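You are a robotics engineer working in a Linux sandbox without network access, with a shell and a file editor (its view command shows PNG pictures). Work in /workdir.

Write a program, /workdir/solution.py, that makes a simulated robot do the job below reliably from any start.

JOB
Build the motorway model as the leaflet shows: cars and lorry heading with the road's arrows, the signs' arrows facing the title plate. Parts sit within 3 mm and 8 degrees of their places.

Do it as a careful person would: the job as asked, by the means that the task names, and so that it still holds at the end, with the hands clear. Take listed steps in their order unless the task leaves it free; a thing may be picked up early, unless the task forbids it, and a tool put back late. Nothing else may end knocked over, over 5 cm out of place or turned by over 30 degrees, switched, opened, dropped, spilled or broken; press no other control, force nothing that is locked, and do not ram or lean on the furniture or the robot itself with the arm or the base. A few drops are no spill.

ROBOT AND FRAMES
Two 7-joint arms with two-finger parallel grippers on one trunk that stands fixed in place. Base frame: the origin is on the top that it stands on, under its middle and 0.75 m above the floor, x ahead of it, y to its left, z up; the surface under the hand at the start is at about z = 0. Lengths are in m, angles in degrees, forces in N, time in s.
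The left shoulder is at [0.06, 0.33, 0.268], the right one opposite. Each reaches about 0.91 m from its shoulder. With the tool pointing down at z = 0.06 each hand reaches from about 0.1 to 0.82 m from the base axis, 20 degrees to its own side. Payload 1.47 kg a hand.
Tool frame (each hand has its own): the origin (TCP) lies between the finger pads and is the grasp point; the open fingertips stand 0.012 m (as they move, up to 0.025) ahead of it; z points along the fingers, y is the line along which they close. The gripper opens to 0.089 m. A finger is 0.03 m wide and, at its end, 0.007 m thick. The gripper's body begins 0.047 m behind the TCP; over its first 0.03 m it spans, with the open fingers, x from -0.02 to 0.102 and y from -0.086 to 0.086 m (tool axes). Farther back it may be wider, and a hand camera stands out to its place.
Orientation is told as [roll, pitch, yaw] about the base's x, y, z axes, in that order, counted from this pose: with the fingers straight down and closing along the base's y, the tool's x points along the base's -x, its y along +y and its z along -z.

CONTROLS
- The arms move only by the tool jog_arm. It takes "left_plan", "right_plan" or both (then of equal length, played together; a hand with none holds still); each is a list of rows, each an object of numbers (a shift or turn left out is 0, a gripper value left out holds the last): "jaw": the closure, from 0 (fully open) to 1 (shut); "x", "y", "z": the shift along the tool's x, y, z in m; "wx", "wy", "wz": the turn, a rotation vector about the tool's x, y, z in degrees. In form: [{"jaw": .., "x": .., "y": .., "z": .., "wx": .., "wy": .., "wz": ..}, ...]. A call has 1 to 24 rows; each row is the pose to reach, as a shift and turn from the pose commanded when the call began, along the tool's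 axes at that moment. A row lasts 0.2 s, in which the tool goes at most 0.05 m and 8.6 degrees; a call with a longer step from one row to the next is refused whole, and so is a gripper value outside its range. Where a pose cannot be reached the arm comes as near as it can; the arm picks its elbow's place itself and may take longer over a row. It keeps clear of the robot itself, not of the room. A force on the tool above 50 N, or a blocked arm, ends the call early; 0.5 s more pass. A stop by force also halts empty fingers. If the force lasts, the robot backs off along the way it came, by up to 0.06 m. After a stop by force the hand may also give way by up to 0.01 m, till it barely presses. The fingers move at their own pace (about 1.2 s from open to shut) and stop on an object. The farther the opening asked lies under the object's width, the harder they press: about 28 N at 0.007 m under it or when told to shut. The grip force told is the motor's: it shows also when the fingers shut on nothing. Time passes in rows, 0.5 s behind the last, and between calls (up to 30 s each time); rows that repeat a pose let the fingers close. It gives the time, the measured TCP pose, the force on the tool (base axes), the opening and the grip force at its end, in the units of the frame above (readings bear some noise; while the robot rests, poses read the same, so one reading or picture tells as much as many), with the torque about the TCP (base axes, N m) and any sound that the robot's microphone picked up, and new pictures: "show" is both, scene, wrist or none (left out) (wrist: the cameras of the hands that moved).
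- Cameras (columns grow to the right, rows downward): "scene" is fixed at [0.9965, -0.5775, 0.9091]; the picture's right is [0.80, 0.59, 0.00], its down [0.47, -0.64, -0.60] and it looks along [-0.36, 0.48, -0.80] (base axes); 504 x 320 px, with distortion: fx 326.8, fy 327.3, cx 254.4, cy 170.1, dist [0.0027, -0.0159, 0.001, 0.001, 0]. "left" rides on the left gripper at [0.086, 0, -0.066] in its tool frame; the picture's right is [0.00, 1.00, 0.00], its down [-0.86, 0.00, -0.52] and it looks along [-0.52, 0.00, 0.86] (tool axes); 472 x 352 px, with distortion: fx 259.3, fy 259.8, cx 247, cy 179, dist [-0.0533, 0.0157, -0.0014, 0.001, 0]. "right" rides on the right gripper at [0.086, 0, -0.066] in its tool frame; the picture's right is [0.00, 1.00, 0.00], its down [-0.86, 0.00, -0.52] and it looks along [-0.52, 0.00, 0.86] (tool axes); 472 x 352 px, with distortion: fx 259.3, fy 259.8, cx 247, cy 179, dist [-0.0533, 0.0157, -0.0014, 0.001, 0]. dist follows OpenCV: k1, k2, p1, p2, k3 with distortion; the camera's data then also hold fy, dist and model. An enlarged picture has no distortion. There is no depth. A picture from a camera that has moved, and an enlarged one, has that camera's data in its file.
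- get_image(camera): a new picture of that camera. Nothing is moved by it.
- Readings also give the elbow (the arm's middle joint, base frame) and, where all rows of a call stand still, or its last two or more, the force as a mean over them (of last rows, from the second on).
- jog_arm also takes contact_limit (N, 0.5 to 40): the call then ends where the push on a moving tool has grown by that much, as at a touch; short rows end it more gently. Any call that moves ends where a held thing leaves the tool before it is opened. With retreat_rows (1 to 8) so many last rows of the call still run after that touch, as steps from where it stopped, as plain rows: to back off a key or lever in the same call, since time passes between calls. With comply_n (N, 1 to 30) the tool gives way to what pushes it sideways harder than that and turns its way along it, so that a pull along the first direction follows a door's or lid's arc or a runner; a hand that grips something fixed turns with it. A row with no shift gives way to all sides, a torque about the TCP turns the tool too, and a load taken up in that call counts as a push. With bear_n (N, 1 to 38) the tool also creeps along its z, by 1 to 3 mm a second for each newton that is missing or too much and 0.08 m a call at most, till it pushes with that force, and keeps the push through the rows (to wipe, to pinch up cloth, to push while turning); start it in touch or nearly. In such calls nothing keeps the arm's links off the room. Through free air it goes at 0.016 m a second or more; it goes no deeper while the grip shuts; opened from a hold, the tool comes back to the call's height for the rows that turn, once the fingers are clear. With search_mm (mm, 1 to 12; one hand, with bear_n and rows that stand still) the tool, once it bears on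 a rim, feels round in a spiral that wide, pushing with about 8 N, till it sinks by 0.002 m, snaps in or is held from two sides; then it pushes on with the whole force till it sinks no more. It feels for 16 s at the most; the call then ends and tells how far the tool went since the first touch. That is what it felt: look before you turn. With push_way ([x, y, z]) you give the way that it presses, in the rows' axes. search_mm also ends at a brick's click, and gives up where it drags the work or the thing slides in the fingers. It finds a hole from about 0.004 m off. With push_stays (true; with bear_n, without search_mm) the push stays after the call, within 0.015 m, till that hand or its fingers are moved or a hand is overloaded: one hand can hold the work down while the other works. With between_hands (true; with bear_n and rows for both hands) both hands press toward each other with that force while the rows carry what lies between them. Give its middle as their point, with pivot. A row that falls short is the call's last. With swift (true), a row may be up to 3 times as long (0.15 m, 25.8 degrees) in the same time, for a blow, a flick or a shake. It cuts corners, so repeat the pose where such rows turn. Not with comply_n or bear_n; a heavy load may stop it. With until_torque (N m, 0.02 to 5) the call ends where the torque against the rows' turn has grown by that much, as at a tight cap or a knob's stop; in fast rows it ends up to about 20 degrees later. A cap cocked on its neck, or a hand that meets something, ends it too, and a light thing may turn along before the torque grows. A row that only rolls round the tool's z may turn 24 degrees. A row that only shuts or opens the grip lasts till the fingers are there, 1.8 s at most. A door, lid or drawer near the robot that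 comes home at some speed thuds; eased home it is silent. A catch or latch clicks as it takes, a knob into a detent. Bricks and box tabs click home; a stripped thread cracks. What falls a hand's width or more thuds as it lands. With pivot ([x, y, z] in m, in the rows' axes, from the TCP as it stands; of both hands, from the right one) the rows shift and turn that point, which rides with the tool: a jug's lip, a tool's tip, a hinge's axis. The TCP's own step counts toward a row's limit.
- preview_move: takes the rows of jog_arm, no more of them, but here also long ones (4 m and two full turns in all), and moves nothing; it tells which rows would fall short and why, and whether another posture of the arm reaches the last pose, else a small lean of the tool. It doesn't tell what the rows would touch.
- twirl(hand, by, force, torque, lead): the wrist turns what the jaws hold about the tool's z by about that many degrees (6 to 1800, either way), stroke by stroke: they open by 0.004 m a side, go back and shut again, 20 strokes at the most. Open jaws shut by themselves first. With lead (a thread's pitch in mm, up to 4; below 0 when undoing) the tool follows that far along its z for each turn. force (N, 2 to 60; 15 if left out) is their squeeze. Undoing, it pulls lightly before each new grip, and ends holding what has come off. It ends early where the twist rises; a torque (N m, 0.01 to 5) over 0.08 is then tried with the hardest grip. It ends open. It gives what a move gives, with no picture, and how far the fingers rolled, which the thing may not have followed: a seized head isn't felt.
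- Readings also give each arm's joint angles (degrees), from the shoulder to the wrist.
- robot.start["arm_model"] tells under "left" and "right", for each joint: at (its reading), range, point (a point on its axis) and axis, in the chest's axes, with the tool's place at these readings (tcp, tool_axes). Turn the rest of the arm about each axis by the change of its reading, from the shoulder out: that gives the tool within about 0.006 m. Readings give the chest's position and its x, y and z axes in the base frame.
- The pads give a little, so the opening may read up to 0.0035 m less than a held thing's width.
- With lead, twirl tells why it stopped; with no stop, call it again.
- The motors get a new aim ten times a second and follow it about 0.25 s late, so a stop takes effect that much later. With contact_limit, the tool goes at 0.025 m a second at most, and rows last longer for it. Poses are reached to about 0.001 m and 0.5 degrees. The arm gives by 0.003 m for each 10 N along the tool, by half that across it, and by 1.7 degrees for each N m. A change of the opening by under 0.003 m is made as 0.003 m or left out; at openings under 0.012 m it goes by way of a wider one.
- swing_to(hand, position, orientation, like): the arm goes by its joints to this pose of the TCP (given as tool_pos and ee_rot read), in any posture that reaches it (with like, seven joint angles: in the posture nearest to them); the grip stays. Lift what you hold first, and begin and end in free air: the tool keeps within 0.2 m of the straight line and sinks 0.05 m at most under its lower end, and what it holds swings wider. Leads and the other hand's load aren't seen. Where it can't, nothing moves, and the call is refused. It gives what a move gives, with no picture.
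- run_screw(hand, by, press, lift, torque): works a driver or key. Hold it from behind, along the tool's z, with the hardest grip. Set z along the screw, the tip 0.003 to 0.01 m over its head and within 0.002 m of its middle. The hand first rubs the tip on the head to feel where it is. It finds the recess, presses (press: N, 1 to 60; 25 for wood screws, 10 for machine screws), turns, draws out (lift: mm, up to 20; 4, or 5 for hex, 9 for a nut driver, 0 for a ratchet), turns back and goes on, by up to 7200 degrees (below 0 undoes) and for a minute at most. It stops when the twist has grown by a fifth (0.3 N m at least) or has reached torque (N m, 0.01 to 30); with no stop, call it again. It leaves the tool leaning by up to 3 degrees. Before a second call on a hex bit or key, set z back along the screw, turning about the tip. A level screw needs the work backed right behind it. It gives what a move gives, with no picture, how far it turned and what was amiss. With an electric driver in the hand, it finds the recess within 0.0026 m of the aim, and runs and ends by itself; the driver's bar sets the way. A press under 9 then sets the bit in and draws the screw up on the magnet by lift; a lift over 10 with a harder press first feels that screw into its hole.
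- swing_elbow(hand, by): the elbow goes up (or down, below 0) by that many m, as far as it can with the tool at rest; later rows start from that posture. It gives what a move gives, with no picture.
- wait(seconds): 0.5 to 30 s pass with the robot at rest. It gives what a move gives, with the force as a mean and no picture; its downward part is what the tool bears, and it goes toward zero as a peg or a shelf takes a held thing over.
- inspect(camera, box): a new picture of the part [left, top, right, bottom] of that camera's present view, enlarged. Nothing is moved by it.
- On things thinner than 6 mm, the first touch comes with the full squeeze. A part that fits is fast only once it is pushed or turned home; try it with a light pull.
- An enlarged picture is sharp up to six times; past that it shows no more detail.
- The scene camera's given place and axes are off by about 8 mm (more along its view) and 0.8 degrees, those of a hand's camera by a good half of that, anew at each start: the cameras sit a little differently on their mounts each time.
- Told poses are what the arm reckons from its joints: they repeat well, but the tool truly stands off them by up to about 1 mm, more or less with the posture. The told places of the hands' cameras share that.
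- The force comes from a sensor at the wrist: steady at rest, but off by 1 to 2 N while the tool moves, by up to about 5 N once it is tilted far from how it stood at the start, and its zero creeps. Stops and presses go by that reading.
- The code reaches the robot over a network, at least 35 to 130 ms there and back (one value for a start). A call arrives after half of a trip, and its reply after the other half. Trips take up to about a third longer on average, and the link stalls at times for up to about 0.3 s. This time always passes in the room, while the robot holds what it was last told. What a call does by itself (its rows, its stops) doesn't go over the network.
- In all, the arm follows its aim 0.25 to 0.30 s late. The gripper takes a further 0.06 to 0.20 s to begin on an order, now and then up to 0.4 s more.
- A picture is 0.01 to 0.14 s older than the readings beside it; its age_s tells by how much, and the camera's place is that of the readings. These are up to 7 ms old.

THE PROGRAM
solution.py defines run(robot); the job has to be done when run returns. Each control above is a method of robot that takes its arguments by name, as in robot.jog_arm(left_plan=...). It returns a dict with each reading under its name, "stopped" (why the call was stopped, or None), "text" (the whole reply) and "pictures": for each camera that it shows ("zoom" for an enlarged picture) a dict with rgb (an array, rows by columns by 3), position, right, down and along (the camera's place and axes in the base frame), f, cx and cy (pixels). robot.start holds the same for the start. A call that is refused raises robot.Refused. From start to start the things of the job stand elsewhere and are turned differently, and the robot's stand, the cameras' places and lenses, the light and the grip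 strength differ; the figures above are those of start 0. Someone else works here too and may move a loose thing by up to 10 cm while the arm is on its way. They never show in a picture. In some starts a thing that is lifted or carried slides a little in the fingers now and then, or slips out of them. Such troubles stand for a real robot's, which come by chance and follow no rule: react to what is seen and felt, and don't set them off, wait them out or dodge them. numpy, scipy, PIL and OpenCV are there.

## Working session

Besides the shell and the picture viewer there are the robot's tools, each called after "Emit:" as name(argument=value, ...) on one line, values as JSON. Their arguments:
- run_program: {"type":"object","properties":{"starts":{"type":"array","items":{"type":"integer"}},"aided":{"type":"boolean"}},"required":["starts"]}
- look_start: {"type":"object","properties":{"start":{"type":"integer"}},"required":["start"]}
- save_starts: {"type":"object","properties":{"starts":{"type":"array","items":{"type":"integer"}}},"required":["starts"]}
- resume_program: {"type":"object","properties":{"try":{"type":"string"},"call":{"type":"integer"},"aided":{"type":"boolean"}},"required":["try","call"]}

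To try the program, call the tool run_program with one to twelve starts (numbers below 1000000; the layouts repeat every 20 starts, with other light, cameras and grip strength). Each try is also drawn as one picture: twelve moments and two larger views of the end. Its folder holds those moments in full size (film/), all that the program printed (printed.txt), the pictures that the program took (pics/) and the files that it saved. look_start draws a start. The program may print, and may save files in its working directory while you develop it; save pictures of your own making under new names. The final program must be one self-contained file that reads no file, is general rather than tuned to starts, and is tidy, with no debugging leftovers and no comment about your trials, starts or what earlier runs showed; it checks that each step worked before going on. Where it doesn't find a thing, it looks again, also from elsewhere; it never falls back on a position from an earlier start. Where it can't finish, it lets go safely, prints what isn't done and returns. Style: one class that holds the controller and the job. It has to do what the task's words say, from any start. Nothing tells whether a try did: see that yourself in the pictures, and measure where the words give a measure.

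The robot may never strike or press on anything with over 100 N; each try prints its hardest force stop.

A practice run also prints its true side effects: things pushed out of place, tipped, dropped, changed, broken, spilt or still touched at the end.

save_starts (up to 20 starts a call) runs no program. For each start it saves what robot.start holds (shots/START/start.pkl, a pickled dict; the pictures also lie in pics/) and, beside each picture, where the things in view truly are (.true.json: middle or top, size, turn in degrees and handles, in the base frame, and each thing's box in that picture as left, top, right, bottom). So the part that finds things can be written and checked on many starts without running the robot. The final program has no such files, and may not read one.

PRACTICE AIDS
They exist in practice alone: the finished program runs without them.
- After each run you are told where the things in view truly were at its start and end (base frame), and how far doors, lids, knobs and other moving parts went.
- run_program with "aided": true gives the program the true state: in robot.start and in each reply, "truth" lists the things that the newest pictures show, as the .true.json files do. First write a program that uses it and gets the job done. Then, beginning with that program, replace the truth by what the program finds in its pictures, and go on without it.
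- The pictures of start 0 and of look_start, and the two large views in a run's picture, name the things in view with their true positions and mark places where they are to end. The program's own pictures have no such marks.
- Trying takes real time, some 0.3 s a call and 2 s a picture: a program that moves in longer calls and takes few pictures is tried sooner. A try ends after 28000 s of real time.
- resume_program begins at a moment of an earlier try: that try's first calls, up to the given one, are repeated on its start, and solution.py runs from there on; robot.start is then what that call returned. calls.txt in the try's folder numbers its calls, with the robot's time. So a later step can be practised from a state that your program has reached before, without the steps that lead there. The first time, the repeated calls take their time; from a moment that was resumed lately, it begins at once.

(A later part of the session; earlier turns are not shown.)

View /workdir/v/e1.png

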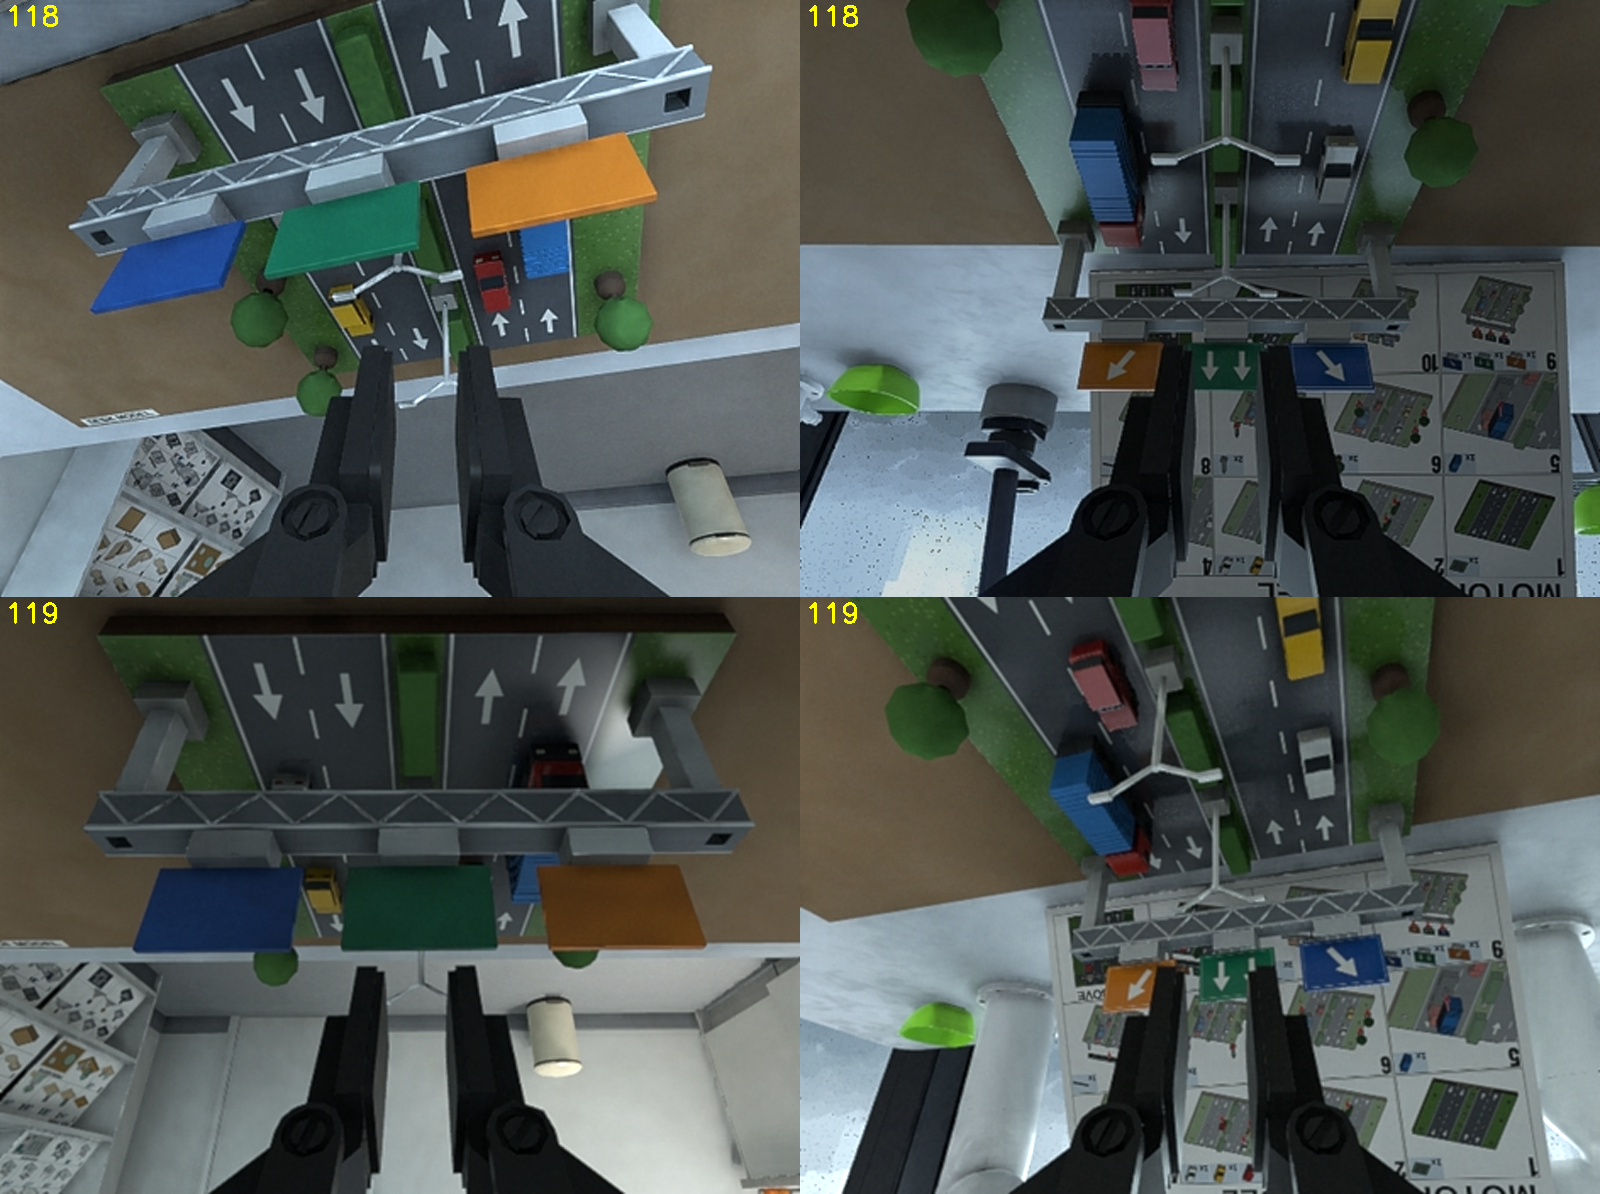

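View /workdir/v/e2.png

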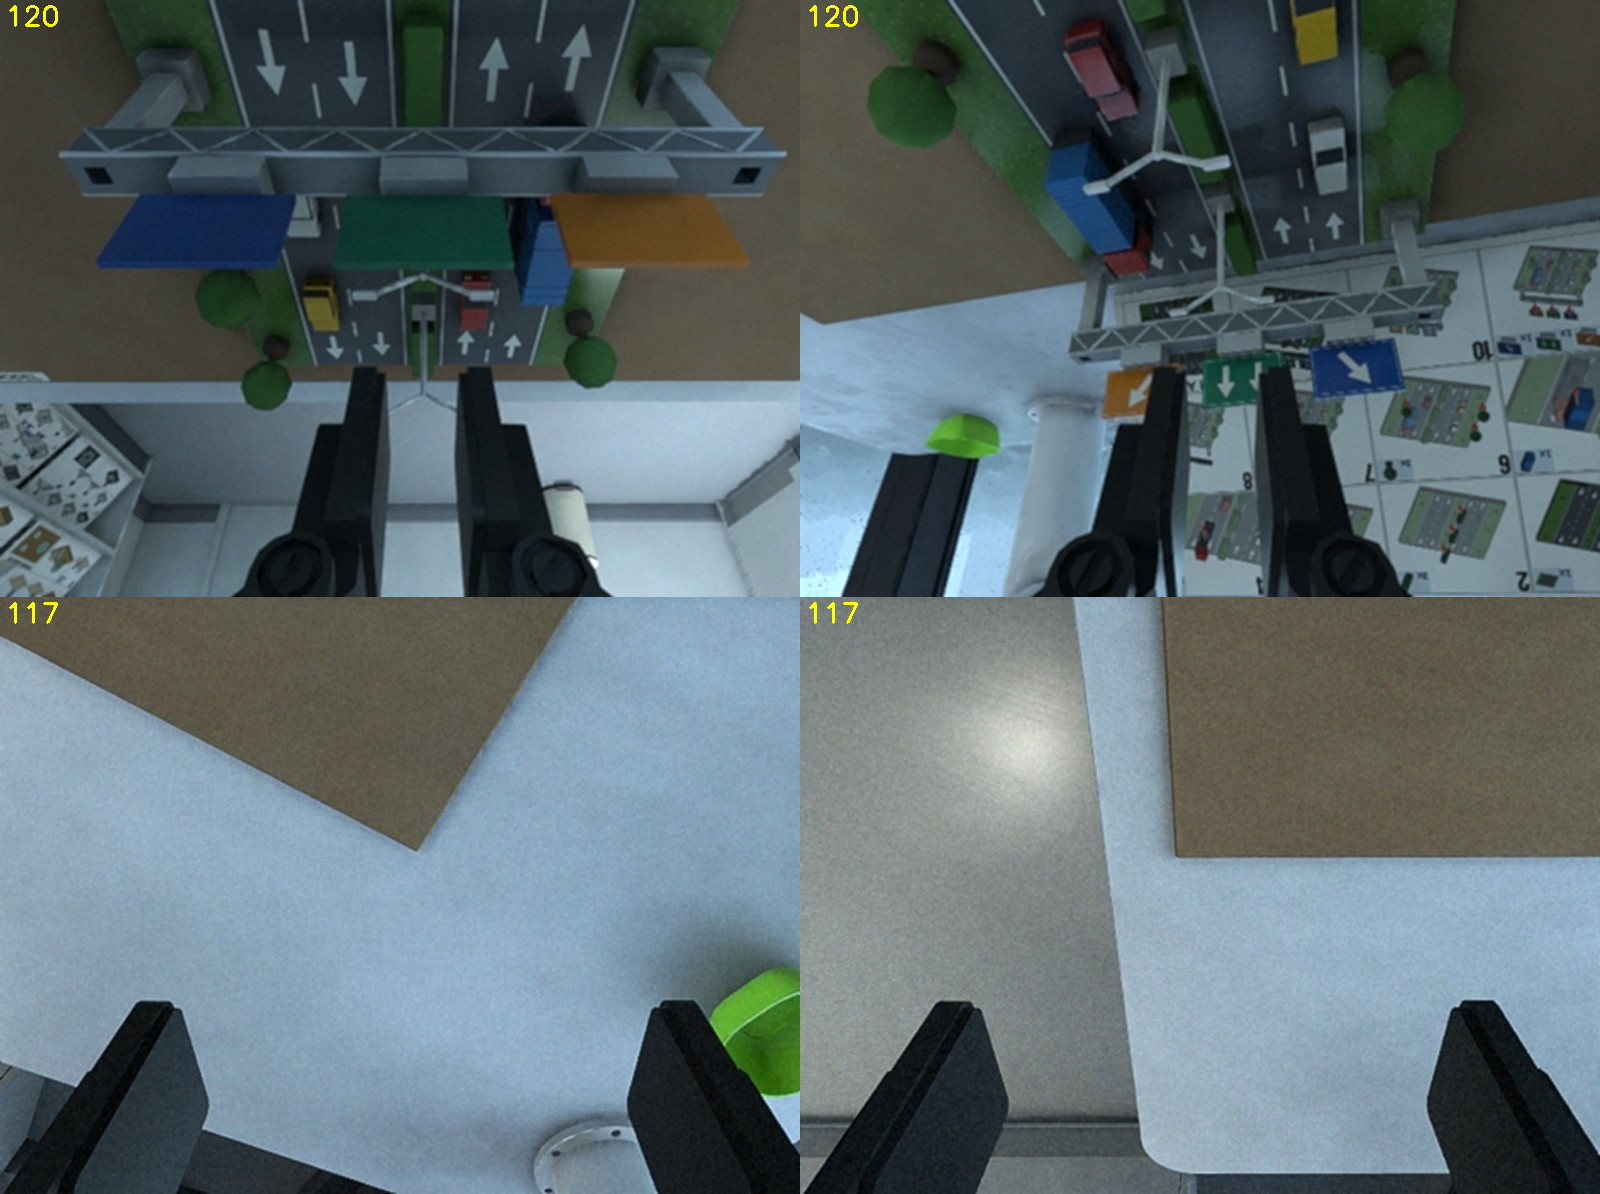

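```bash
cd /workdir; sed -n 520,1048p src/f_builder.py
```

```text
        self.calibrate(view, found)
        arm.cast += (road_cast(self.base.shape, found.pose, views[0]) - arm.cast) / arm.sightings

    def calibrate(self, view, found):
        """Updates the poses of the base and the lenses by a sighting, as a Kalman filter does. One
        that disagrees puts the base in doubt, and also a lens that is not yet well known."""
        lever = adjoint(inverse(found.pose) @ view.pose)
        slope = np.hstack([np.eye(6)] + [-lever * (arm is view.arm) for arm in self.arms])
        noise = np.linalg.inv(found.weights + np.eye(6)) + lever @ doubt(0.5, 0.05) @ lever.T
        error = offset(self.base.pose, found.pose)
        spread = slope @ self.covariance @ slope.T + noise
        if error @ np.linalg.solve(spread, error) > 60 or self.covariance[2, 2] > MM ** 2:
            self.set_base(levelled(self.base.rest, found.pose))
            self.covariance[:6], self.covariance[:, :6] = 0, 0
            self.covariance[:6, :6] = doubt((30, 30, 0.2), (0.02, 0.02, 5))
            if view.arm.sightings < SIGHTINGS:
                own = 6 + 6 * HANDS.index(view.arm.name)
                self.covariance[own:own + 6, own:own + 6] += doubt(6, 0.6)
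                view.arm.sightings = 0
            error, spread = offset(self.base.pose, found.pose), slope @ self.covariance @ slope.T + noise
        view.arm.sightings += 1
        gain = np.linalg.solve(spread, slope @ self.covariance).T
        self.covariance -= gain @ spread @ gain.T
        steps = (gain @ error).reshape(3, 6)
        self.set_base(nudged(self.base.pose, steps[0]))
        for arm, step in zip(self.arms, steps[1:]):
            arm.lens = nudged(arm.lens, step)
        for older in self.views:
            older.pose = older.tool @ older.arm.mount @ older.arm.lens

    # ------------------------------------------------------------ finding the parts

    def bench_spots(self, parts, step):
        """Points on the floor where some missing parts may be."""
        spots = carry(self.mat.pose, grid((-0.05, 0, 0), (0.3, 0.66), step))
        spots[:, 2] = self.floor(spots)
        likely = np.zeros(len(spots), bool)
        for part in parts:
            if part.last is None:
                likely |= (spots[:, 2] < BASE_TOP) | (part.searches > 3)
            else:
                distance = np.linalg.norm(spots[:, :2] - middle_of(part.shape, part.last)[:2], axis=1)
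                likely |= distance < SEARCH_REACH[part.searches]
        return spots[likely & (box_gap(carry(inverse(self.leaflet.pose), spots), LEAFLET_BULK) > 0)]

    def survey(self, spots):
        """New views that show each spot, and those near the mat twice, as far as the arms get them."""
        first, looks = self.pictures, np.zeros(len(spots), int)
        near = self.off_mat(spots) < 0.09
        earlier = np.array([view.tool for view in self.views])[:, None]
        for arm in sorted(self.arms, key=lambda arm: arm.parked):
            own = spots[:, 1] * arm.points[0, 1] >= 0
            if len(spots) < 200:
                own[:] = own.mean() >= 0.5
            if not own.any():
                continue
            self.open_to(arm, FULL_OPENING)
            targets = spots[own][np.unique(np.floor(spots[own] / 0.07), axis=0, return_index=True)[1]]
            tools = viewpoints(targets, 0.35, (0, 14, 28), 30)
            costs, joints = self.effort(arm, tools)
            tools, joints, costs = (values[np.isfinite(costs)] for values in (tools, joints, costs))
            costs += 2 * (np.linalg.norm(earlier[..., :3, :] - tools[:, :3], axis=(2, 3)) < 0.1).any(0)
            shown = in_survey_view(carry(inverse(tools @ arm.mount), spots))
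            while len(tools):
                gains = shown @ (own * ((looks == 0) * (1.5 + 1.5 * near) + (looks == 1) * near))
                best = np.argmax(gains / (2 + costs + 0.2 * np.abs(joints - arm.joints).max(1)))
                if gains[best] < min(30, 0.4 * own.sum()):
                    break
                if self.attempt(self.travel, arm, tools[best]):
                    looks += sees(self.staged(self.picture(arm, 1.3)), spots + 0.02 * UP, 20)[0]
                shown[apart(tools[best], tools)[0] < 0.05] = False
        return [view for view in self.views if view.number >= first]

    def find_missing(self, place):
        """Searches ever more widely for parts that are not on the map, longest for one that is
        needed for this place."""
        while True:
            lacking = all(part.name != place.name for part in self.loose())
            parts = [part for part in self.missing() if part.searches < (
                len(SEARCH_REACH) if lacking and part.name == place.name else 4)]
            if not parts:
                break
            views = self.survey(self.bench_spots(parts, 0.03))
            if all(part.last is None and part.pose is None for part in self.parts):
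                views = self.views
                self.fit_mat([shift(y=y) for y in (0, 0.04, -0.04, 0.08, -0.08)])
            if views:
                self.find(parts, views)
            for part in parts:
                part.searches += part.pose is None
                part.fallen |= part.searches >= (2 if part.last is not None else 4)
                if part.searches == 4:
                    part.kind.mirages.clear()
        if lacking:
            raise RuntimeError(f"no {place.name} is to be found")

    def find(self, parts, views):
        """Puts those of the missing parts on the map that the views show. The white car, which
        looks like much else, is sought when the rest is known."""
        bare = [with_blockers(view, view.blockers + [(self.leaflet.shape, self.leaflet.pose)])
                for view in views]
        names = dict.fromkeys(part.name for part in parts)
        for last in (False, True):
            kinds = [[part for part in parts if part.name == name]
                     for name in names if (name == "white car") == last]
            finds = [(found, wanted) for wanted in kinds for found in self.candidates(wanted, bare)]
            finds.sort(key=lambda find: -find[0].score - 0.04 * find[0].pose[2, 2])
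            for found, wanted in finds:
                part = next((part for part in wanted if part.pose is None), None)
                if (part and found.score > FOUND - 0.03 * max(part.searches - 2, 0) and found.share > 0.4
                        and not any(clash(part.shape, found.pose, other.shape, other.pose)
                                    for other in self.standing())):
                    part.pose, part.sure, part.since = found.pose, False, views[0].number

    def weigh(self, part, guess, views):
        """The fit of a part near a guess. It scores less where it leans on the edges of the base or
        the mat, lies far from the mat, or has turned out to be a mirage before."""
        views = showing(part.shape, guess, views)
        found = self.refine(part, guess, views)
        if found.score > 0.2:
            background = [(self.base.pegged, self.base.pose), (self.mat.shape, self.mat.pose)]
            found.score = min(found.score, appraise(part.shape, found.pose, views, background).score + 0.04)
        middle = middle_of(part.shape, found.pose)
        found.score -= np.interp(self.off_mat(middle[None])[0], (0.06, 0.15), (0, 0.12))
        found.score -= 0.15 * sum(np.linalg.norm(spot - middle) < 0.012 for spot in part.kind.mirages)
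        return found

    def candidates(self, parts, views):
        """Fits for some missing parts of one kind: on the floor, where they last were, or over a
        place to which one was being brought. One that has fallen may lean any way."""
        part, kind, spots = parts[0], parts[0].kind, self.bench_spots(parts, SEARCH_STEP)
        free = spots
        for other in self.standing():
            free = free[box_gap(carry(inverse(other.pose), free), other.shape.box) > 3 * MM]
        guesses = likely_poses(kind.shape, zip(kind.rests, kind.sweeps), free, views, 12 + 6 * len(parts))
        guesses += [other.last for other in parts if other.last is not None]
        finds = [self.weigh(part, guess, views) for guess in guesses]
        for place in self.places:
            if place.name == part.name and place.tries > 1 and not place.part:
                found = self.weigh(part, fit_perched(kind, self.base.pose @ place.pose, views).pose, views)
                if found.score > CERTAIN:
                    finds.append(found)
        if any(other.fallen for other in parts) and all(found.score < CERTAIN + 0.1 for found in finds):
            for guess in likely_poses(kind.shape, product(kind.tumbles, [360]), spots, views, 24):
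                near = showing(kind.shape, guess, views)
                rough = best_fit(kind.shape, [guess], near, 6, 12, (5, 4, 3, 2))
                found = self.weigh(part, rough.pose, near)
                found.score -= 0.06
                if self.borne(kind.shape, found.pose):
                    finds.append(found)
        return finds

    def borne(self, shape, pose):
        """Whether a shape could stay in a pose: its weight is between points where it lies on the
        floor or on other things."""
        points = carry(pose, np.r_[shape.cloud, shape.corners])
        heights = points[:, 2] - self.floor(points)
        bearing = heights < 5 * MM
        for other, place in self.obstacles() + [(self.base.pegs, self.base.pose)]:
            for planes in other.planes:
                bearing |= inside(planes, carry(inverse(place), points), 4 * MM)
        sides = turn("z", range(0, 360, 30))[:, :3, 0]
        spread = (points[bearing] - carry(pose, shape.skin).mean(0)) @ sides.T
        return np.mean(heights < -5 * MM) < 0.05 and spread.max(0, initial=-1).min() > -4 * MM

    def tipped(self, kind, pose):
        """Poses near a given one in which a part lies across the nearest edge of the mat."""
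        edges = self.mat.pose @ turn("z", (0, 90, 180, 270))
        edges = edges @ frame(np.tile(self.mat.shape.size[:2] / 2, 2)[:, None] * [1, 0, 0])
        edge = edges[middle_of(kind.shape, inverse(edges) @ pose)[:, 0].argmax()]
        tips = edge @ turn("y", np.arange(0, 28, 0.25)) @ inverse(edge)
        flat, about = laid(kind, pose, MAT_TOP), frame(middle_of(kind.shape, pose))
        poses = []
        for inward, angle in ((0, 0), (0.003, 0), (0, 7), (0, -7)):
            ways = tips @ frame(-inward * edge[:3, 0]) @ about @ turn("z", angle) @ inverse(about) @ flat
            poses.append(ways[np.abs(carry(ways, kind.shape.corners)[..., 2].min(1)).argmin()])
        return poses

    def refine(self, part, guess, views):
        """The best fit of a part near a guess. One in which it rests on its floor, or stays perched as
        guessed, is preferred."""
        free = best_fit(part.shape, [guess], views, (4, 4, 1.5), (5, 5, 10), (3, 2, 1.2, 0.7, 0.5))
        if free.score < 0.15:
            return free
        ground = carry(free.pose, part.shape.corners)[:, None] + grid(0, 0.004, 0.004)
        levels = np.unique(self.floor(ground))[::-1]
        guesses = [laid(part.kind, free.pose, level) for level in levels]
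        if len(levels) > 1 and levels[0] == MAT_TOP and free.score > 0.22:
            guesses += self.tipped(part.kind, free.pose)
        if carry(guess, part.shape.corners)[:, 2].min() > levels[0] + 6 * MM:
            guesses.append(guess)
        firmness = 0.3 if len(levels) == 1 else 1.0
        rested = best_fit(part.shape, guesses, views, (4, 4, firmness), (firmness, firmness, 10),
                          (3, 1.8, 1, 0.6, 0.5))
        return rested if rested.score > free.score - 0.08 else free

    def recheck(self, part, view):
        """Finds a loose part anew in a close view, and raises an error if it is not where it was."""
        views, before, sure = [self.staged(view, part)], part.pose, part.sure
        found = self.weigh(part, before, views)
        if found.score <= CERTAIN:
            self.take_off_map(part)
            self.find([part], [view])
        if found.score > CERTAIN or found.score > FOUND and (
                part.pose is None or self.weigh(part, part.pose, views).score < found.score):
            part.pose = found.pose
        if part.pose is None:
            part.kind.mirages.append(middle_of(part.shape, before))
            raise InterruptedError(f"the {part.name} is not to be seen where it was")
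        distance, angle = apart(before @ part.kind.turns, part.pose)
        if distance.min() > 0.012 or angle.min() > 35:
            raise InterruptedError(f"the {part.name} does not lie as it did")
        part.pose, part.sure = part.pose @ inverse(part.kind.turns[angle.argmin()]), sure

    def review(self, view, but=None):
        """Doubts the parts that the view should show well and does not."""
        for part in self.standing(but):
            if np.linalg.norm(middle_of(part.shape, part.pose) - view.pose[:3, 3]) < 0.36:
                views = [self.staged(view, part)]
                found = best_fit(part.shape, [part.pose], views, 2, 3, (2, 1, 0.6))
                gone = found.share > 0.75 and found.score < 0.17
                if part.place and (gone or mark_sighting(part.kind, found.pose, views) < 0):
                    part.sure = False
                elif gone:
                    print(f"A {part.name} has left its place.")
                    self.take_off_map(part)

    def identify(self, part):
        """Settles which way round a part lies, where its outline leaves that open. One that lies
        off the mat, among other things, has to be seen from two sides."""
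        for looks_left in (4, 3, 2, 1, 0):
            recent = [view for view in self.views if view.number >= part.since]
            views = [self.staged(view, part) for view in showing(part.shape, part.pose, recent)]
            ways = [self.refine(part, part.pose @ way, views) for way in part.kind.alike]
            ways, normals = open_ways(part.kind, ways, views)
            off_mat = self.off_mat(middle_of(part.shape, part.pose)[None]) > 0.03
            if ways[0].share < (1.2 if off_mat else 0.3):
                normals = normals or [UP]
            if not (normals and looks_left):
                break
            if self.attempt(self.look_at, part, normals):
                self.recheck(part, self.views[-1])
        part.pose, part.sure = ways[0].pose, True

    # ------------------------------------------------------------ planning

    def best_move(self, arm, part, goals, surcharges, limit=np.inf):
        """The cheapest way for an arm to bring a part to one of some poses, if it costs less
        than the limit."""
        best = Record(cost=limit, arm=None)
        holding = arm.load is part
        for grips in [arm.grips] if holding else grips_of(part.kind):
            boxes = gripper(grips.width, grips.opened, STAND_OFF)
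            picks = grips.costs + (0 if holding else
                                   rough_cost(arm, part.shape, part.pose[None], grips, 40)[0] + arm.parked)
< truncated lines 256-271 >
...ship(arm, tools, boxes, MARGIN, part, DRAW_BACK)
                    cost += totals[goal, grip] + 0.08 * np.abs(final - joints[grip]).max(1)
                    k = cost.argmin()
                    if cost[k] < best.cost:
                        best = Record(cost=cost[k], arm=arm, part=part, goal=goals[goal[k]], place=None,
                                      grip=grips.poses[batch[grip[k]]], width=grips.width,
                                      opened=grips.opened)
        return best

    def plan(self, place):
        """The move of a part to its place; or to a better place to take it from; or of a part
        that is in the way."""
        holder = self.holder()
        arms = [holder] if holder else self.arms
        parts = [holder.load] if holder else [part for part in self.loose() if part.name == place.name]
        best = Record(cost=np.inf, arm=None)
        for part, arm in product(parts, arms):
            if part.name == place.name and not (holder and holder.regrip):
                goals = self.base.pose @ place.pose @ part.kind.turns
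                move = self.best_move(arm, part, goals, np.zeros(len(goals)), best.cost)
                if move.arm:
                    best, best.place = move, place
        for part in parts:
            if best.cost > 6 + 10 * part.stagings:
                move = self.plan_rest(arms, part, best.cost, 4 + 10 * part.stagings)
                best = move if move.arm else best
        if parts and not best.arm and not holder:
            for other in sorted(self.loose(), key=lambda other: apart(other.pose, parts[0].pose)[0]):
                if not best.arm and not other.stagings and apart(other.pose, parts[0].pose)[0] < 0.2:
                    best = self.plan_rest(arms, other)
        return best

    def free_spots(self, arm, part):
        """The three best spots on the mat for an arm to put a part down, with their costs."""
        radius = np.linalg.norm(part.shape.size[:2]) / 2
        spots = carry(self.mat.pose, grid(0, self.mat.shape.size[:2] / 2 - min(radius + 0.01, 0.05), 0.02))
        gap = np.min([box_gap(carry(inverse(thing.pose), spots + 0.01 * UP), thing.shape.box)
                      for thing in (self.base, *self.standing(part))], axis=0)
        costs = np.where(gap > radius + 0.008, 3 * shortfall(gap / (radius + 0.045)), np.inf)
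        for shoulder in (arm.points[0], min(self.arms, key=self.base_distance).points[0]):
            costs += ((np.linalg.norm((spots - shoulder)[:, :2], axis=1) - 0.48) / 0.2) ** 4
        for _ in range(3):
            best = costs.argmin()
            yield spots[best], costs[best]
            costs[np.linalg.norm(spots - spots[best], axis=1) < 0.06] = np.inf

    def plan_rest(self, arms, part, limit=np.inf, surcharge=0.0):
        """The cheapest move of a part to a free spot: upright, or else so that it can be gripped by
        its sides, with its top towards the arm that is to take it next; in any case not as it lies now."""
        rests = (turn("z", np.arange(0, 360, 30))[:, None] @ part.kind.stands).reshape(-1, 4, 4)
        sides = np.concatenate([part.kind.turns[:, :3, "xy".index(hold[0])]
                                for hold in part.kind.holds if hold[0] != "z"])
        awkward = np.abs(rests[:, 2, :3] @ sides.T).min(1) > 0.9
        shoulder = min(self.arms, key=self.base_distance).points[0]
        best = Record(cost=limit, arm=None)
        for arm in arms:
            for spot, cost in self.free_spots(arm, part):
                goals, tops = frame(spot) @ rests, rests[:, :3, 2]
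                worse = np.select([tops[:, 2] > 0.99, tops[:, 2] > 0.5, tops[:, 2] < -0.6], [0, 2, 40],
                                  14 + 20 * awkward - 3 * tops @ unit((shoulder - spot) * [1, 1, 0]))
                if part.pose is not None:
                    worse += 30 * ((apart(part.pose, goals)[0] < 0.1) & (tops @ part.pose[:3, 2] > 0.8))
                    worse += 8 * part.stagings * (tops[:, 2] < min(part.pose[2, 2] + 0.3, 0.5))
                move = self.best_move(arm, part, goals, worse + cost + surcharge, best.cost)
                best = move if move.arm else best
        return best

    # ------------------------------------------------------------ handling

    def pick(self, move):
        arm, part = move.arm, move.part
        self.open_to(arm, move.opened)
        self.travel(arm, part.pose @ stand_off(part.shape, move.grip), part.pose @ move.grip)
        view = self.picture(arm, 1.25)
        self.recheck(part, view)
        self.review(view, part)
        above, tool = part.pose @ stand_off(part.shape, move.grip), part.pose @ move.grip
        boxes = gripper(move.width, move.opened, STAND_OFF)
        leeway = np.array([tool, shift(z=1.2 * MM) @ tool])
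        if self.hardship(arm, leeway, boxes, MARGIN, part, near=arm.joints)[0].min() > move.cost + 4:
            arm.failures.append(tool)
            raise InterruptedError(f"the {part.name} needs another grip")
        stopped = self.jog(arm, [above, tool], contact_limit=6)
        if stopped and apart(arm.pose, tool)[0] < 2.5 * MM:
            stopped = None
        if not stopped:
            self.read(self.play(arm, [{"jaw": 1.0}]))
        if stopped or not -4.5 * MM < arm.opening - move.width < 3 * MM:
            trouble = stopped or f"the fingers shut to {arm.opening / MM:.0f} mm"
            arm.failures.append(tool)
            if arm.opening < MM:
                part.kind.mirages.append(middle_of(part.shape, part.pose))
            self.open_to(arm, max(move.opened, arm.opening + 0.006 * (not stopped)))
            self.jog(arm, [above])
            self.recheck(part, self.picture(arm, 1.25))
            raise InterruptedError(f"no grip on the {part.name}: {trouble}")
        arm.load, arm.held, arm.regrip, part.fallen = part, inverse(move.grip), False, False
        arm.grips = Record(width=move.width, opened=move.opened, poses=move.grip[None], costs=np.zeros(1))
        self.take_off_map(part)

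    def check_load(self, arm, view):
        """Sees how the part sits in the fingers, and raises an error if it has left them. One that
        has slid far is to be set down and gripped anew."""
        part = arm.load
        found = fit_in_hand(arm, [with_blockers(view, view.blockers[:1])])
        if arm.opening < max(arm.grips.width - 5 * MM, MM) or found.score < 0.2 and arm.opening < 5 * MM:
            arm.load, part.last, part.fallen = None, arm.pose @ arm.held, True
            raise InterruptedError(f"the {part.name} has slipped out of the fingers")
        far = np.greater(apart(arm.pose @ arm.held, found.pose), (0.009, 16)).any()
        arm.regrip |= (far or found.score < 0.2) and part.stagings < 3
        arm.held = inverse(arm.pose) @ found.pose
        arm.grips.poses = inverse(arm.held)[None]
        view.blockers[1:] = [(part.shape, found.pose)]

    def check_base(self, view):
        """The base's pose in a close view; if it has been moved, it is sought and an error raised."""
        shape, views, spreads = self.base.pegged, [self.staged(view)], (2.5, 1.5, 0.8, 0.5, 0.3)
        found = best_fit(shape, [self.base.pose], views, (2, 2, 0.6), (0.1, 0.1, 0.5), spreads)
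        if found.support < 0.75:
            guesses = [found.pose, *(self.base.pose @ frame(grid(0, 0.01, 0.01)))]
            found = best_fit(shape, guesses, views, (10, 10, 0.6), (0.1, 0.1, 3), (7, 4, *spreads))
        if found.support < 0.55:
            self.sight_base(view.arm)
            raise InterruptedError("the base was not where it had been")
        self.set_base(levelled(self.base.rest, found.pose))
        return found.pose

    def line_up(self, move):
        """Holds the part over the goal of a move; returns the tool's pose for it to be there."""
        arm, part, goal = move.arm, move.part, move.goal
        above, on_base = shift(z=part.kind.peg_height + HOVER), inverse(self.base.pose) @ goal
        tool = goal @ inverse(arm.held)
        if np.greater(apart(arm.pose, above @ tool), (0.02, 10)).any():
            self.travel(arm, above @ tool, tool)
        for _ in range(3):
            view = self.picture(arm)
            self.check_load(arm, view)
            if move.place and arm.regrip:
                raise InterruptedError(f"the {part.name} does not sit in the fingers as it should")
            if move.place:
                goal = self.check_base(view) @ on_base
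                move.goal = self.base.pose @ on_base
            tool = goal @ inverse(arm.held)
            if np.less(apart(arm.pose, above @ tool), (0.004, 3)).all():
                break
            boxes = gripper(arm.grips.width, arm.grips.opened, STAND_OFF)
            if np.isinf(self.hardship(arm, tool[None], boxes, MARGIN, part, near=arm.joints)[0][0]):
                raise InterruptedError(f"the {part.name} has slid too far in the fingers")
            self.jog(arm, [above @ tool])
        return tool

    def lower(self, arm, tool, height):
        """Brings the tool down on a pose, gently from a height on, till it touches; tells how far
        above the pose that is."""
        self.jog(arm, [shift(z=height) @ tool])
        self.jog(arm, [shift(z=-6 * MM) @ tool], 1.5 * MM, contact_limit=5)
        return arm.pose[2, 3] - tool[2, 3]

    def let_go(self, arm):
        """Opens the fingers and draws the hand back; returns a view of the part."""
        part = arm.load
        self.open_to(arm, arm.grips.opened)
        part.pose, part.since, arm.load = arm.pose @ arm.held, self.pictures, None
        self.jog(arm, [part.pose @ stand_off(part.shape, inverse(arm.held))])
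        return self.picture(arm, 1.25)

    def put_in_place(self, move):
        """Puts the held part on its peg and presses it home. As feeling round for the peg may drag
        the base, that is kept for later attempts. A part that touches too early has slid along
        the camera's line of sight, which no picture shows. One that ends high is left in doubt."""
        arm, part, peg = move.arm, move.part, move.part.kind.peg_height
        for search in ({}, {"search_mm": 3}, {"search_mm": 5}) if part.stagings else ({}, {}, {}):
            tool = self.line_up(move)
            height = self.lower(arm, tool, peg + HOVER)
            if 1.5 * MM < height < peg + 5 * MM:
                down = (-UP @ arm.pose[:3, :3]).tolist()
                self.read(self.play(arm, [{}] * 10, bear_n=PRESS, push_way=down, **search))
                arm.aim, height = arm.pose, arm.pose[2, 3] - tool[2, 3]
            if height < part.kind.missed:
                break
            sight = tool[:3, :3] @ (middle_of(part.shape, arm.held) - CAMERA)
            slide = frame(sight / min(sight[2], -0.05) * -max(height - peg, 0))
            arm.held = inverse(tool) @ slide @ tool @ arm.held
            self.jog(arm, [shift(z=max(height, peg) + HOVER) @ tool])
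        else:
            arm.regrip = True
            raise InterruptedError(f"the {part.name} does not go onto its peg")
        view = self.let_go(arm)
        part.pose, part.place, part.sure, move.place.part = move.goal, move.place, False, part
        part.sure = self.sits(part, view) and height < SEATED
        self.review(view, part)

    def put_down(self, move):
        """Sets the held part down on the mat, where it is to be gripped anew."""
        arm, part = move.arm, move.part
        self.lower(arm, self.line_up(move), HOVER)
        part.stagings, part.sure = part.stagings + 1, part.sure and not arm.regrip
        view = self.let_go(arm)
        if 0.5 < abs(move.goal[2, 2]) < 0.99:
            part.pose, part.sure = laid(part.kind, move.goal, MAT_TOP), False
        self.recheck(part, view)
        self.review(view, part)

    def put_aside(self, arm):
        """Sets the held part down on a free spot, just as it hangs."""
        part, (spot, _) = arm.load, next(self.free_spots(arm, arm.load))
        turned = turn("z", np.arange(0, 360, 15)) @ frame(axes=(arm.pose @ arm.held)[:3, :3])
        tools = np.array([frame(spot) @ resting(part.shape, way) for way in turned]) @ inverse(arm.held)
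        high = shift(z=OVER_PARTS + 0.02) @ tools
        best = self.easiest([arm], high, np.zeros(len(high)))[1]
        self.travel(arm, high[best], tools[best])
        self.lower(arm, tools[best], HOVER)
        self.let_go(arm)
        self.take_off_map(part)

    # ------------------------------------------------------------ checking the model

    def sits(self, part, view):
        """Whether a close view shows a placed part down on its peg and the right way round."""
        goal = self.check_base(view) @ inverse(self.base.pose) @ part.pose
        views = [self.staged(view, part)]
        home = best_fit(part.shape, [goal], views, 0.5, (0.4, 0.4, 2), (1.5, 1, 0.6, 0.4))
        others = [shift(z=part.kind.peg_height) @ goal, *(goal @ turn("z", (0, 180)))]
        other = best_fit(part.shape, others, views, 3, 4, (3, 2, 1.2, 0.7, 0.4))
        best = other if other.score > home.score + 0.08 else home
        distance, angle = apart(goal @ part.kind.turns, best.pose)
        return (best.score > FOUND - 0.06 and distance.min() < 2.8 * MM and angle.min() < 7
                and mark_sighting(part.kind, best.pose, views) >= 0)

    def check_seat(self, part):
        """Looks again at a placed part that is in doubt. If it does not sit, it counts as loose;
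        one that carries others has to sit."""
        carries = any(other.place and other.pose[2, 3] > part.pose[2, 3] + MM
                      and overlap(part.shape, part.pose, other.shape, other.pose) > 0
                      for other in self.standing(part))
        front = part.kind.mark and part.pose[:3, :3] @ part.kind.mark.normal
        sides = turn("z", range(0, 360, 45))[:, :3, 0]
        part.sure = True
        normals = [front] if part.kind.mark and front[2] > -0.5 else sides
        if not (carries or any(self.sits(part, self.look_at(part, normals)) for _ in range(2))):
            print(f"The {part.name} does not sit in its place.")
            part.place.part, part.place, part.sure, part.since = None, None, False, self.pictures - 2
            found = fit_perched(part.kind, part.pose, [self.staged(view, part) for view in self.views[-3:]])
            part.pose = found.pose
            if found.score < CERTAIN:
                self.recheck(part, self.views[-1])

    def look_model_over(self):
        """Sees from both ends of the road that every part is still in its place."""
        for side, target in ((1, (0, 0, 0.03)), (-1, (0, 0.05, 0.07))):
            tools = viewpoints(carry(self.base.pose, np.array([target])), 0.28, (30, 45, 55))
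            eyes = (inverse(self.base.pose) @ tools @ shift(*CAMERA))[:, :3, 3]
            view = self.look(self.arms, tools, -15 * side * eyes[:, 1], 1.15)
            self.check_base(view)
            self.review(view)


def run(robot):
    Builder(robot).run()
```

```bash
cd /workdir; sed -n 425,470p runs/022_start117/calls.txt | cut -c1-90; ls runs/022_start117/pics/*.png | sed -n 85,96p | xargs -n1 basename | tr '\n' ' '; python3 m1.py 022_start117 $(ls runs/022_start117/pics/*.png | sed -n 89,100p | xargs -n1 basename | cut -c1-3 | tr '\n' ',' | sed 's/,$//') 4 1; sed -n 770,795p src/f_builder.py; sed -n 150,180p src/b_shapes.py; cat t_116.py; cat dev.py | head -60
```

```text
425 713.7 s jog_arm
426 716.3 s swing_to
427 717.3 s wait
428 717.4 s inspect
429 719.6 s jog_arm
430 721.2 s swing_to
431 723.1 s jog_arm
432 724.1 s wait
433 724.2 s inspect
434 728.1 s jog_arm
435 729.3 s jog_arm
436 731.2 s jog_arm
437 732.2 s wait
438 732.3 s get_image
439 735.1 s jog_arm
440 736.6 s swing_to
441 737.6 s wait
442 737.7 s inspect
443 739.6 s swing_to
444 740.7 s wait
445 740.7 s inspect
446 749.0 s swing_to
447 750.0 s wait
448 750.0 s inspect
449 753.1 s swing_to
450 754.1 s wait
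451 754.2 s inspect
452 756.4 s swing_to
453 757.4 s wait
454 757.5 s inspect
455 759.7 s swing_to
456 760.8 s wait
457 760.8 s inspect
458 792.1 s swing_to
459 793.1 s wait
460 793.2 s inspect
461 794.5 s swing_to
462 795.5 s wait
463 795.6 s inspect
464 798.3 s swing_to
465 799.3 s wait
466 799.4 s inspect
467 802.0 s swing_to
468 803.1 s wait
469 803.1 s inspect
470 805.7 s swing_to
437_zoom.png 444_right.png 450_zoom.png 456_zoom.png 463_right.png 469_zoom.png 473_zoom.png 478_zoom.png 484_right.png 488_zoom.png 491_zoom.png 494_zoom.png         holding = arm.load is part
        for grips in [arm.grips] if holding else grips_of(part.kind):
            boxes = gripper(grips.width, grips.opened, STAND_OFF)
            picks = grips.costs + (0 if holding else
                                   rough_cost(arm, part.shape, part.pose[None], grips, 40)[0] + arm.parked)
            puts = rough_cost(arm, part.shape, goals, grips, 30) + surcharges[:, None]
            rough = picks + puts.min(0)
            for batch in np.array_split(np.argsort(rough)[:1500], 15):
                batch = batch[rough[batch] < best.cost]
                if not len(batch):
                    break
                cost, joints = np.zeros(1), arm.joints[None]
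                if not holding:
                    tools = part.pose @ grips.poses[batch]
                    cost, joints = self.hardship(arm, tools, boxes, MARGIN, part, DRAW_BACK)
                totals = puts[:, batch] + picks[batch] + cost + 0.08 * np.abs(joints - arm.joints).max(1)
                pairs = np.argsort(totals, axis=None)[:200]
                goal, grip = np.unravel_index(pairs[totals.flat[pairs] < best.cost], totals.shape)
                if len(goal):
                    tools = goals[goal] @ grips.poses[batch[grip]]
                    cost, final = self.hardship(arm, tools, boxes, MARGIN, part, DRAW_BACK)
                    cost += totals[goal, grip] + 0.08 * np.abs(final - joints[grip]).max(1)
                    k = cost.argmin()
                    if cost[k] < best.cost:
                        best = Record(cost=cost[k], arm=arm, part=part, goal=goals[goal[k]], place=None,
                                      grip=grips.poses[batch[grip[k]]], width=grips.width,
                      sides, socket, ("y", 32, 122)),
        "lorry": kind(lorry(), 1, sides[:2] + [("x", 160), ("x", -90)],
                      [("x", 24, (-20, 30), (0, 12), 0), ("x", 24, (25, 44), (12, 34), 0),
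                       ("z", 36, (-10, 10), (25, 44), 1)], tips=("y", 32)),
        "container": kind(build([block("azure", 23.1, 61, (0, 25.9))]), 2, sides[::2] + [("x", 90)],
                          [("x", 23, (-20, 20), (0, 26), 0), ("y", 61, (-11, 11), (0, 26), 1.5),
                           ("z", 26, (-11, 11), (-20, 20), 0.5)],
                          sides, socket, ("y", 32, 122)),
        "tree": kind(tree(), 12, [("y", 78)], [("x", 34, (-4, 4), (36, 44), 0)]),
        "post": kind(post(), 4, [("y", 96)],
                     [("x", 12, (-5, 5), (16, 62), 0), ("z", 75, (-2, 2), (-2, 2), 2)]),
        "beam": kind(beam(2), 2, [("x", 90)],
                     [("y", 15.4, (-45, 45), (0, 18), 0), ("z", 18, (12, 54), (-7, 7), 2),
                      ("x", 14.2, (-3, 3), (18, 25), 2)],
                     tips=("x", 32), pegs=(11, 3.8), details=beam((8, 0.6, 2))),
        "lamp": kind(lamp(), 2, [("x", 93)],
                     [("y", 3.6, (-1, 1), (48, 86), 0), ("x", 3.6, (-1, 1), (20, 70), 1),
                      ("x", 15, (-7, 7), (0, 14), 1)]),
    }
    for colour in ("white", "yellow", "red"):
        kinds[colour + " car"] = kind(
            car(colour), 1, sides,
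            [("x", 18, (-18, 18), (1.4, 9.4), 0), ("y", 44, (-7, 7), (1.4, 9.4), 2),
             ("z", 17, (-7, 7), (-17, 2), 1)],
            [("z", 180), ("y", 180), ("x", 180)], tips=("y", 32, 122))
    for name, colour in (("blue", "blue"), ("green", "teal"), ("orange", "orange")):
        kinds[name + " sign"] = kind(
            sign(colour), 1, [("x", 100.6)],
            [("y", 3, (-20, 20), (15, 43), 0), ("x", 50, (-1, 1), (13, 43), 1.5)],
            [("z", 180)], ("-y", -1.5, [(-20, 28), (20, 28)]), ("x", 13))
    return kinds
from fin import *
run='021_start116'; b=fstate(run,16,shift(.502,0,.022)@turn('z',90)); put(b,13); part=b.parts[13]; S=part.shape
print(json.load(open(glob.glob(f'runs/{run}/pics/468_*.json')[0])).keys())
for n in (468,474,477,482,485,513,519,522):
    v=fview(run,n,b,'left',.015); 
    G=b.base.pose@b.places[13].pose
    best=None
    for z in (23,):
        g=shift(z=z*MM)@G
        for name,mm,dg in (('free',(2,2,2),(1,2,1)),):
            f=best_fit(S,[g,g@shift(x=.003),g@shift(x=-.003),g@shift(z=.003),g@shift(z=-.003)],[v],mm,dg,(2.5,1.5,1,.6,.4,.3))
            v2=with_blockers(v,v.blockers+[(S,f.pose)])
            fb=best_fit(b.base.pegged,[b.base.pose],[b.staged(v2)],(2,2,.6),(.1,.1,.5),(2.5,1.5,.8,.5,.3))
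            print(n,'%.2f'%f.score,'beam vs goal',pp(inverse(fb.pose@b.places[13].pose)@f.pose),'in tool',pp(inverse(v.tool)@f.pose),'base',pp(fb.pose),'%.2f'%fb.support)
    if n in (468,513):
        im=overlay(v,[(S,f.pose)],1.3,4); raw=cv2.resize(np.clip(v.rgb*1.3,0,255).astype(np.uint8),None,fx=4,fy=4,interpolation=cv2.INTER_CUBIC)
        cv2.imwrite(f'v/o{n}.png',np.hstack([raw[:,760:1200],im[:,760:1200]])[...,::-1])
cv2.imwrite('v/a.png',np.hstack([cv2.imread('v/o468.png'),cv2.imread('v/o513.png')]))
import sys,glob,pickle,time
for _f in sorted(glob.glob('/workdir/src/*.py')): exec(compile(open(_f).read(),_f,'exec'))
from mont import show
from geo import logs,lab,ortho,tri,onz
np.set_printoptions(precision=3,suppress=True,linewidth=170)
def overlay(view,items,gain=1.3,scale=1):
    im=np.clip(view.rgb*gain,0,255).astype(np.uint8)
    if scale!=1: im=cv2.resize(im,None,fx=scale,fy=scale,interpolation=cv2.INTER_CUBIC)
    for it in items:
        l=outline(it[0],it[1],view)
        for p in l.pixels: cv2.circle(im,tuple((((p+.5)*scale-.5)*16).astype(int)),10,(255,0,255),-1,cv2.LINE_AA,4)
    return im
def shapefit(fn,P,free,poses,obs,vtrust,ptrust=None,spreads=(2,1,.6,.4,.3,.25),quiet=False,pprior=3.0):
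    """obs: list of [instance, view, correction(6)] ; returns P, poses"""
    P=dict(P); P0=dict(P); n=len(free); keys=list(poses); pose0=dict(poses); poses=dict(poses)
    for sp in spreads:
        S=fn(P); D=[]
        for k in free:
            Q=dict(P); Q[k]+=0.003; S2=fn(Q)
            j=cKDTree(np.c_[S2.points,S2.out*2e-4]).query(np.c_[S.points,S.out*2e-4])[1]
            d=(S2.points[j]-S.points)/0.003; d[np.linalg.norm(d,axis=1)>0.012]=0
            D.append((d,(S2.rounding[j]-S.rounding)/0.003))
        N=n+6*len(keys)+6*len(obs); H=np.zeros((N,N)); g=np.zeros(N); sup=[]
        for m,(key,v,c) in enumerate(obs):
            T=nudged(poses[key],c); l=outline(S,T,v)
            if len(l.index)==0: sup.append(0); continue
            sc=max(sp*MM*np.median(l.gain),.9); gap,w=match(v,l,S.brighter[l.index],sc)
            sup.append(np.mean(w*np.exp(-.5*(gap/sc)**2)))
            w=w/(1+(gap/(.8*sc))**2)**2/sc**2
            J=np.zeros((len(gap),N))
            for a,(d,dr) in enumerate(D):
                J[:,a]=(l.slope[:,:3]*d[l.index]).sum(1)+dr[l.index]*l.gain
            a=n+6*keys.index(key); J[:,a:a+6]=l.slope; b=n+6*len(keys)+6*m; J[:,b:b+6]=l.slope
            H+=J.T@(J*w[:,None]); g+=J.T@(w*gap)
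            H[b:b+6,b:b+6]+=vtrust; g[b:b+6]-=vtrust@c
        for m in range(len(obs)):
            b=n+6*len(keys)+6*m; H[b:b+6,b:b+6]+=np.eye(6)
        for a,k in enumerate(free): H[a,a]+=pprior**-2; g[a]+=(P0[k]-P[k])*pprior**-2
        for m,k in enumerate(keys):
            a=n+6*m; W=(ptrust or {}).get(k,np.linalg.inv(doubt(5,5))); H[a:a+6,a:a+6]+=W; g[a:a+6]+=W@offset(poses[k],pose0[k])
        C=np.linalg.inv(H); x=C@g
        for a,k in enumerate(free): P[k]+=x[a]
        for m,k in enumerate(keys): poses[k]=nudged(poses[k],x[n+6*m:n+6*m+6])
        for m,o in enumerate(obs): o[2]=o[2]+x[n+6*len(keys)+6*m:][:6]
    if not quiet: print(', '.join('%s=%.2f(%.2f)'%(k,P[k],C[a,a]**.5) for a,k in enumerate(free))); print('support',np.array(sup))
    return P,poses
def pp(T): return '%s rot %s'%(T[:3,3]*1e3,Rotation.from_matrix(T[:3,:3]).as_euler('xyz',degrees=True))
_L=None
def calview(k,i):
    global _L
    _L=_L or logs(); e=_L[k][i]; v=develop(e['pic']); C=pickle.load(open('/workdir/cal.pkl','rb')).get((k,e['cam']),np.eye(4)); v.told=v.pose; v.pose=v.told@C
    v.pic=dict(e['pic'],position=v.pose[:3,3],right=v.pose[:3,0],down=v.pose[:3,1],along=v.pose[:3,2]); return v
_K=None
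def KIT():
    global _K
    _K=_K or kit(); return _K
def rec(run,n):
    """view n of a dev run with the state at that time"""
    d=pickle.load(open(f'/workdir/runs/{run}/dev/{n:03d}.pkl','rb')); p=dict(d['pic'],rgb=cv2.imdecode(d['pic']['rgb'],1)); v=develop(p); a=d['arms'][d['cam']]
    v.tool=a['pose']; v.told=v.tool@a['mount']; v.pose=v.told@a['lens']; v.blockers=[(fingers(round(a['opening']/MM)),v.tool)]; v.d=d; v.a=a; v.raw=p['rgb']; v.number=n
```

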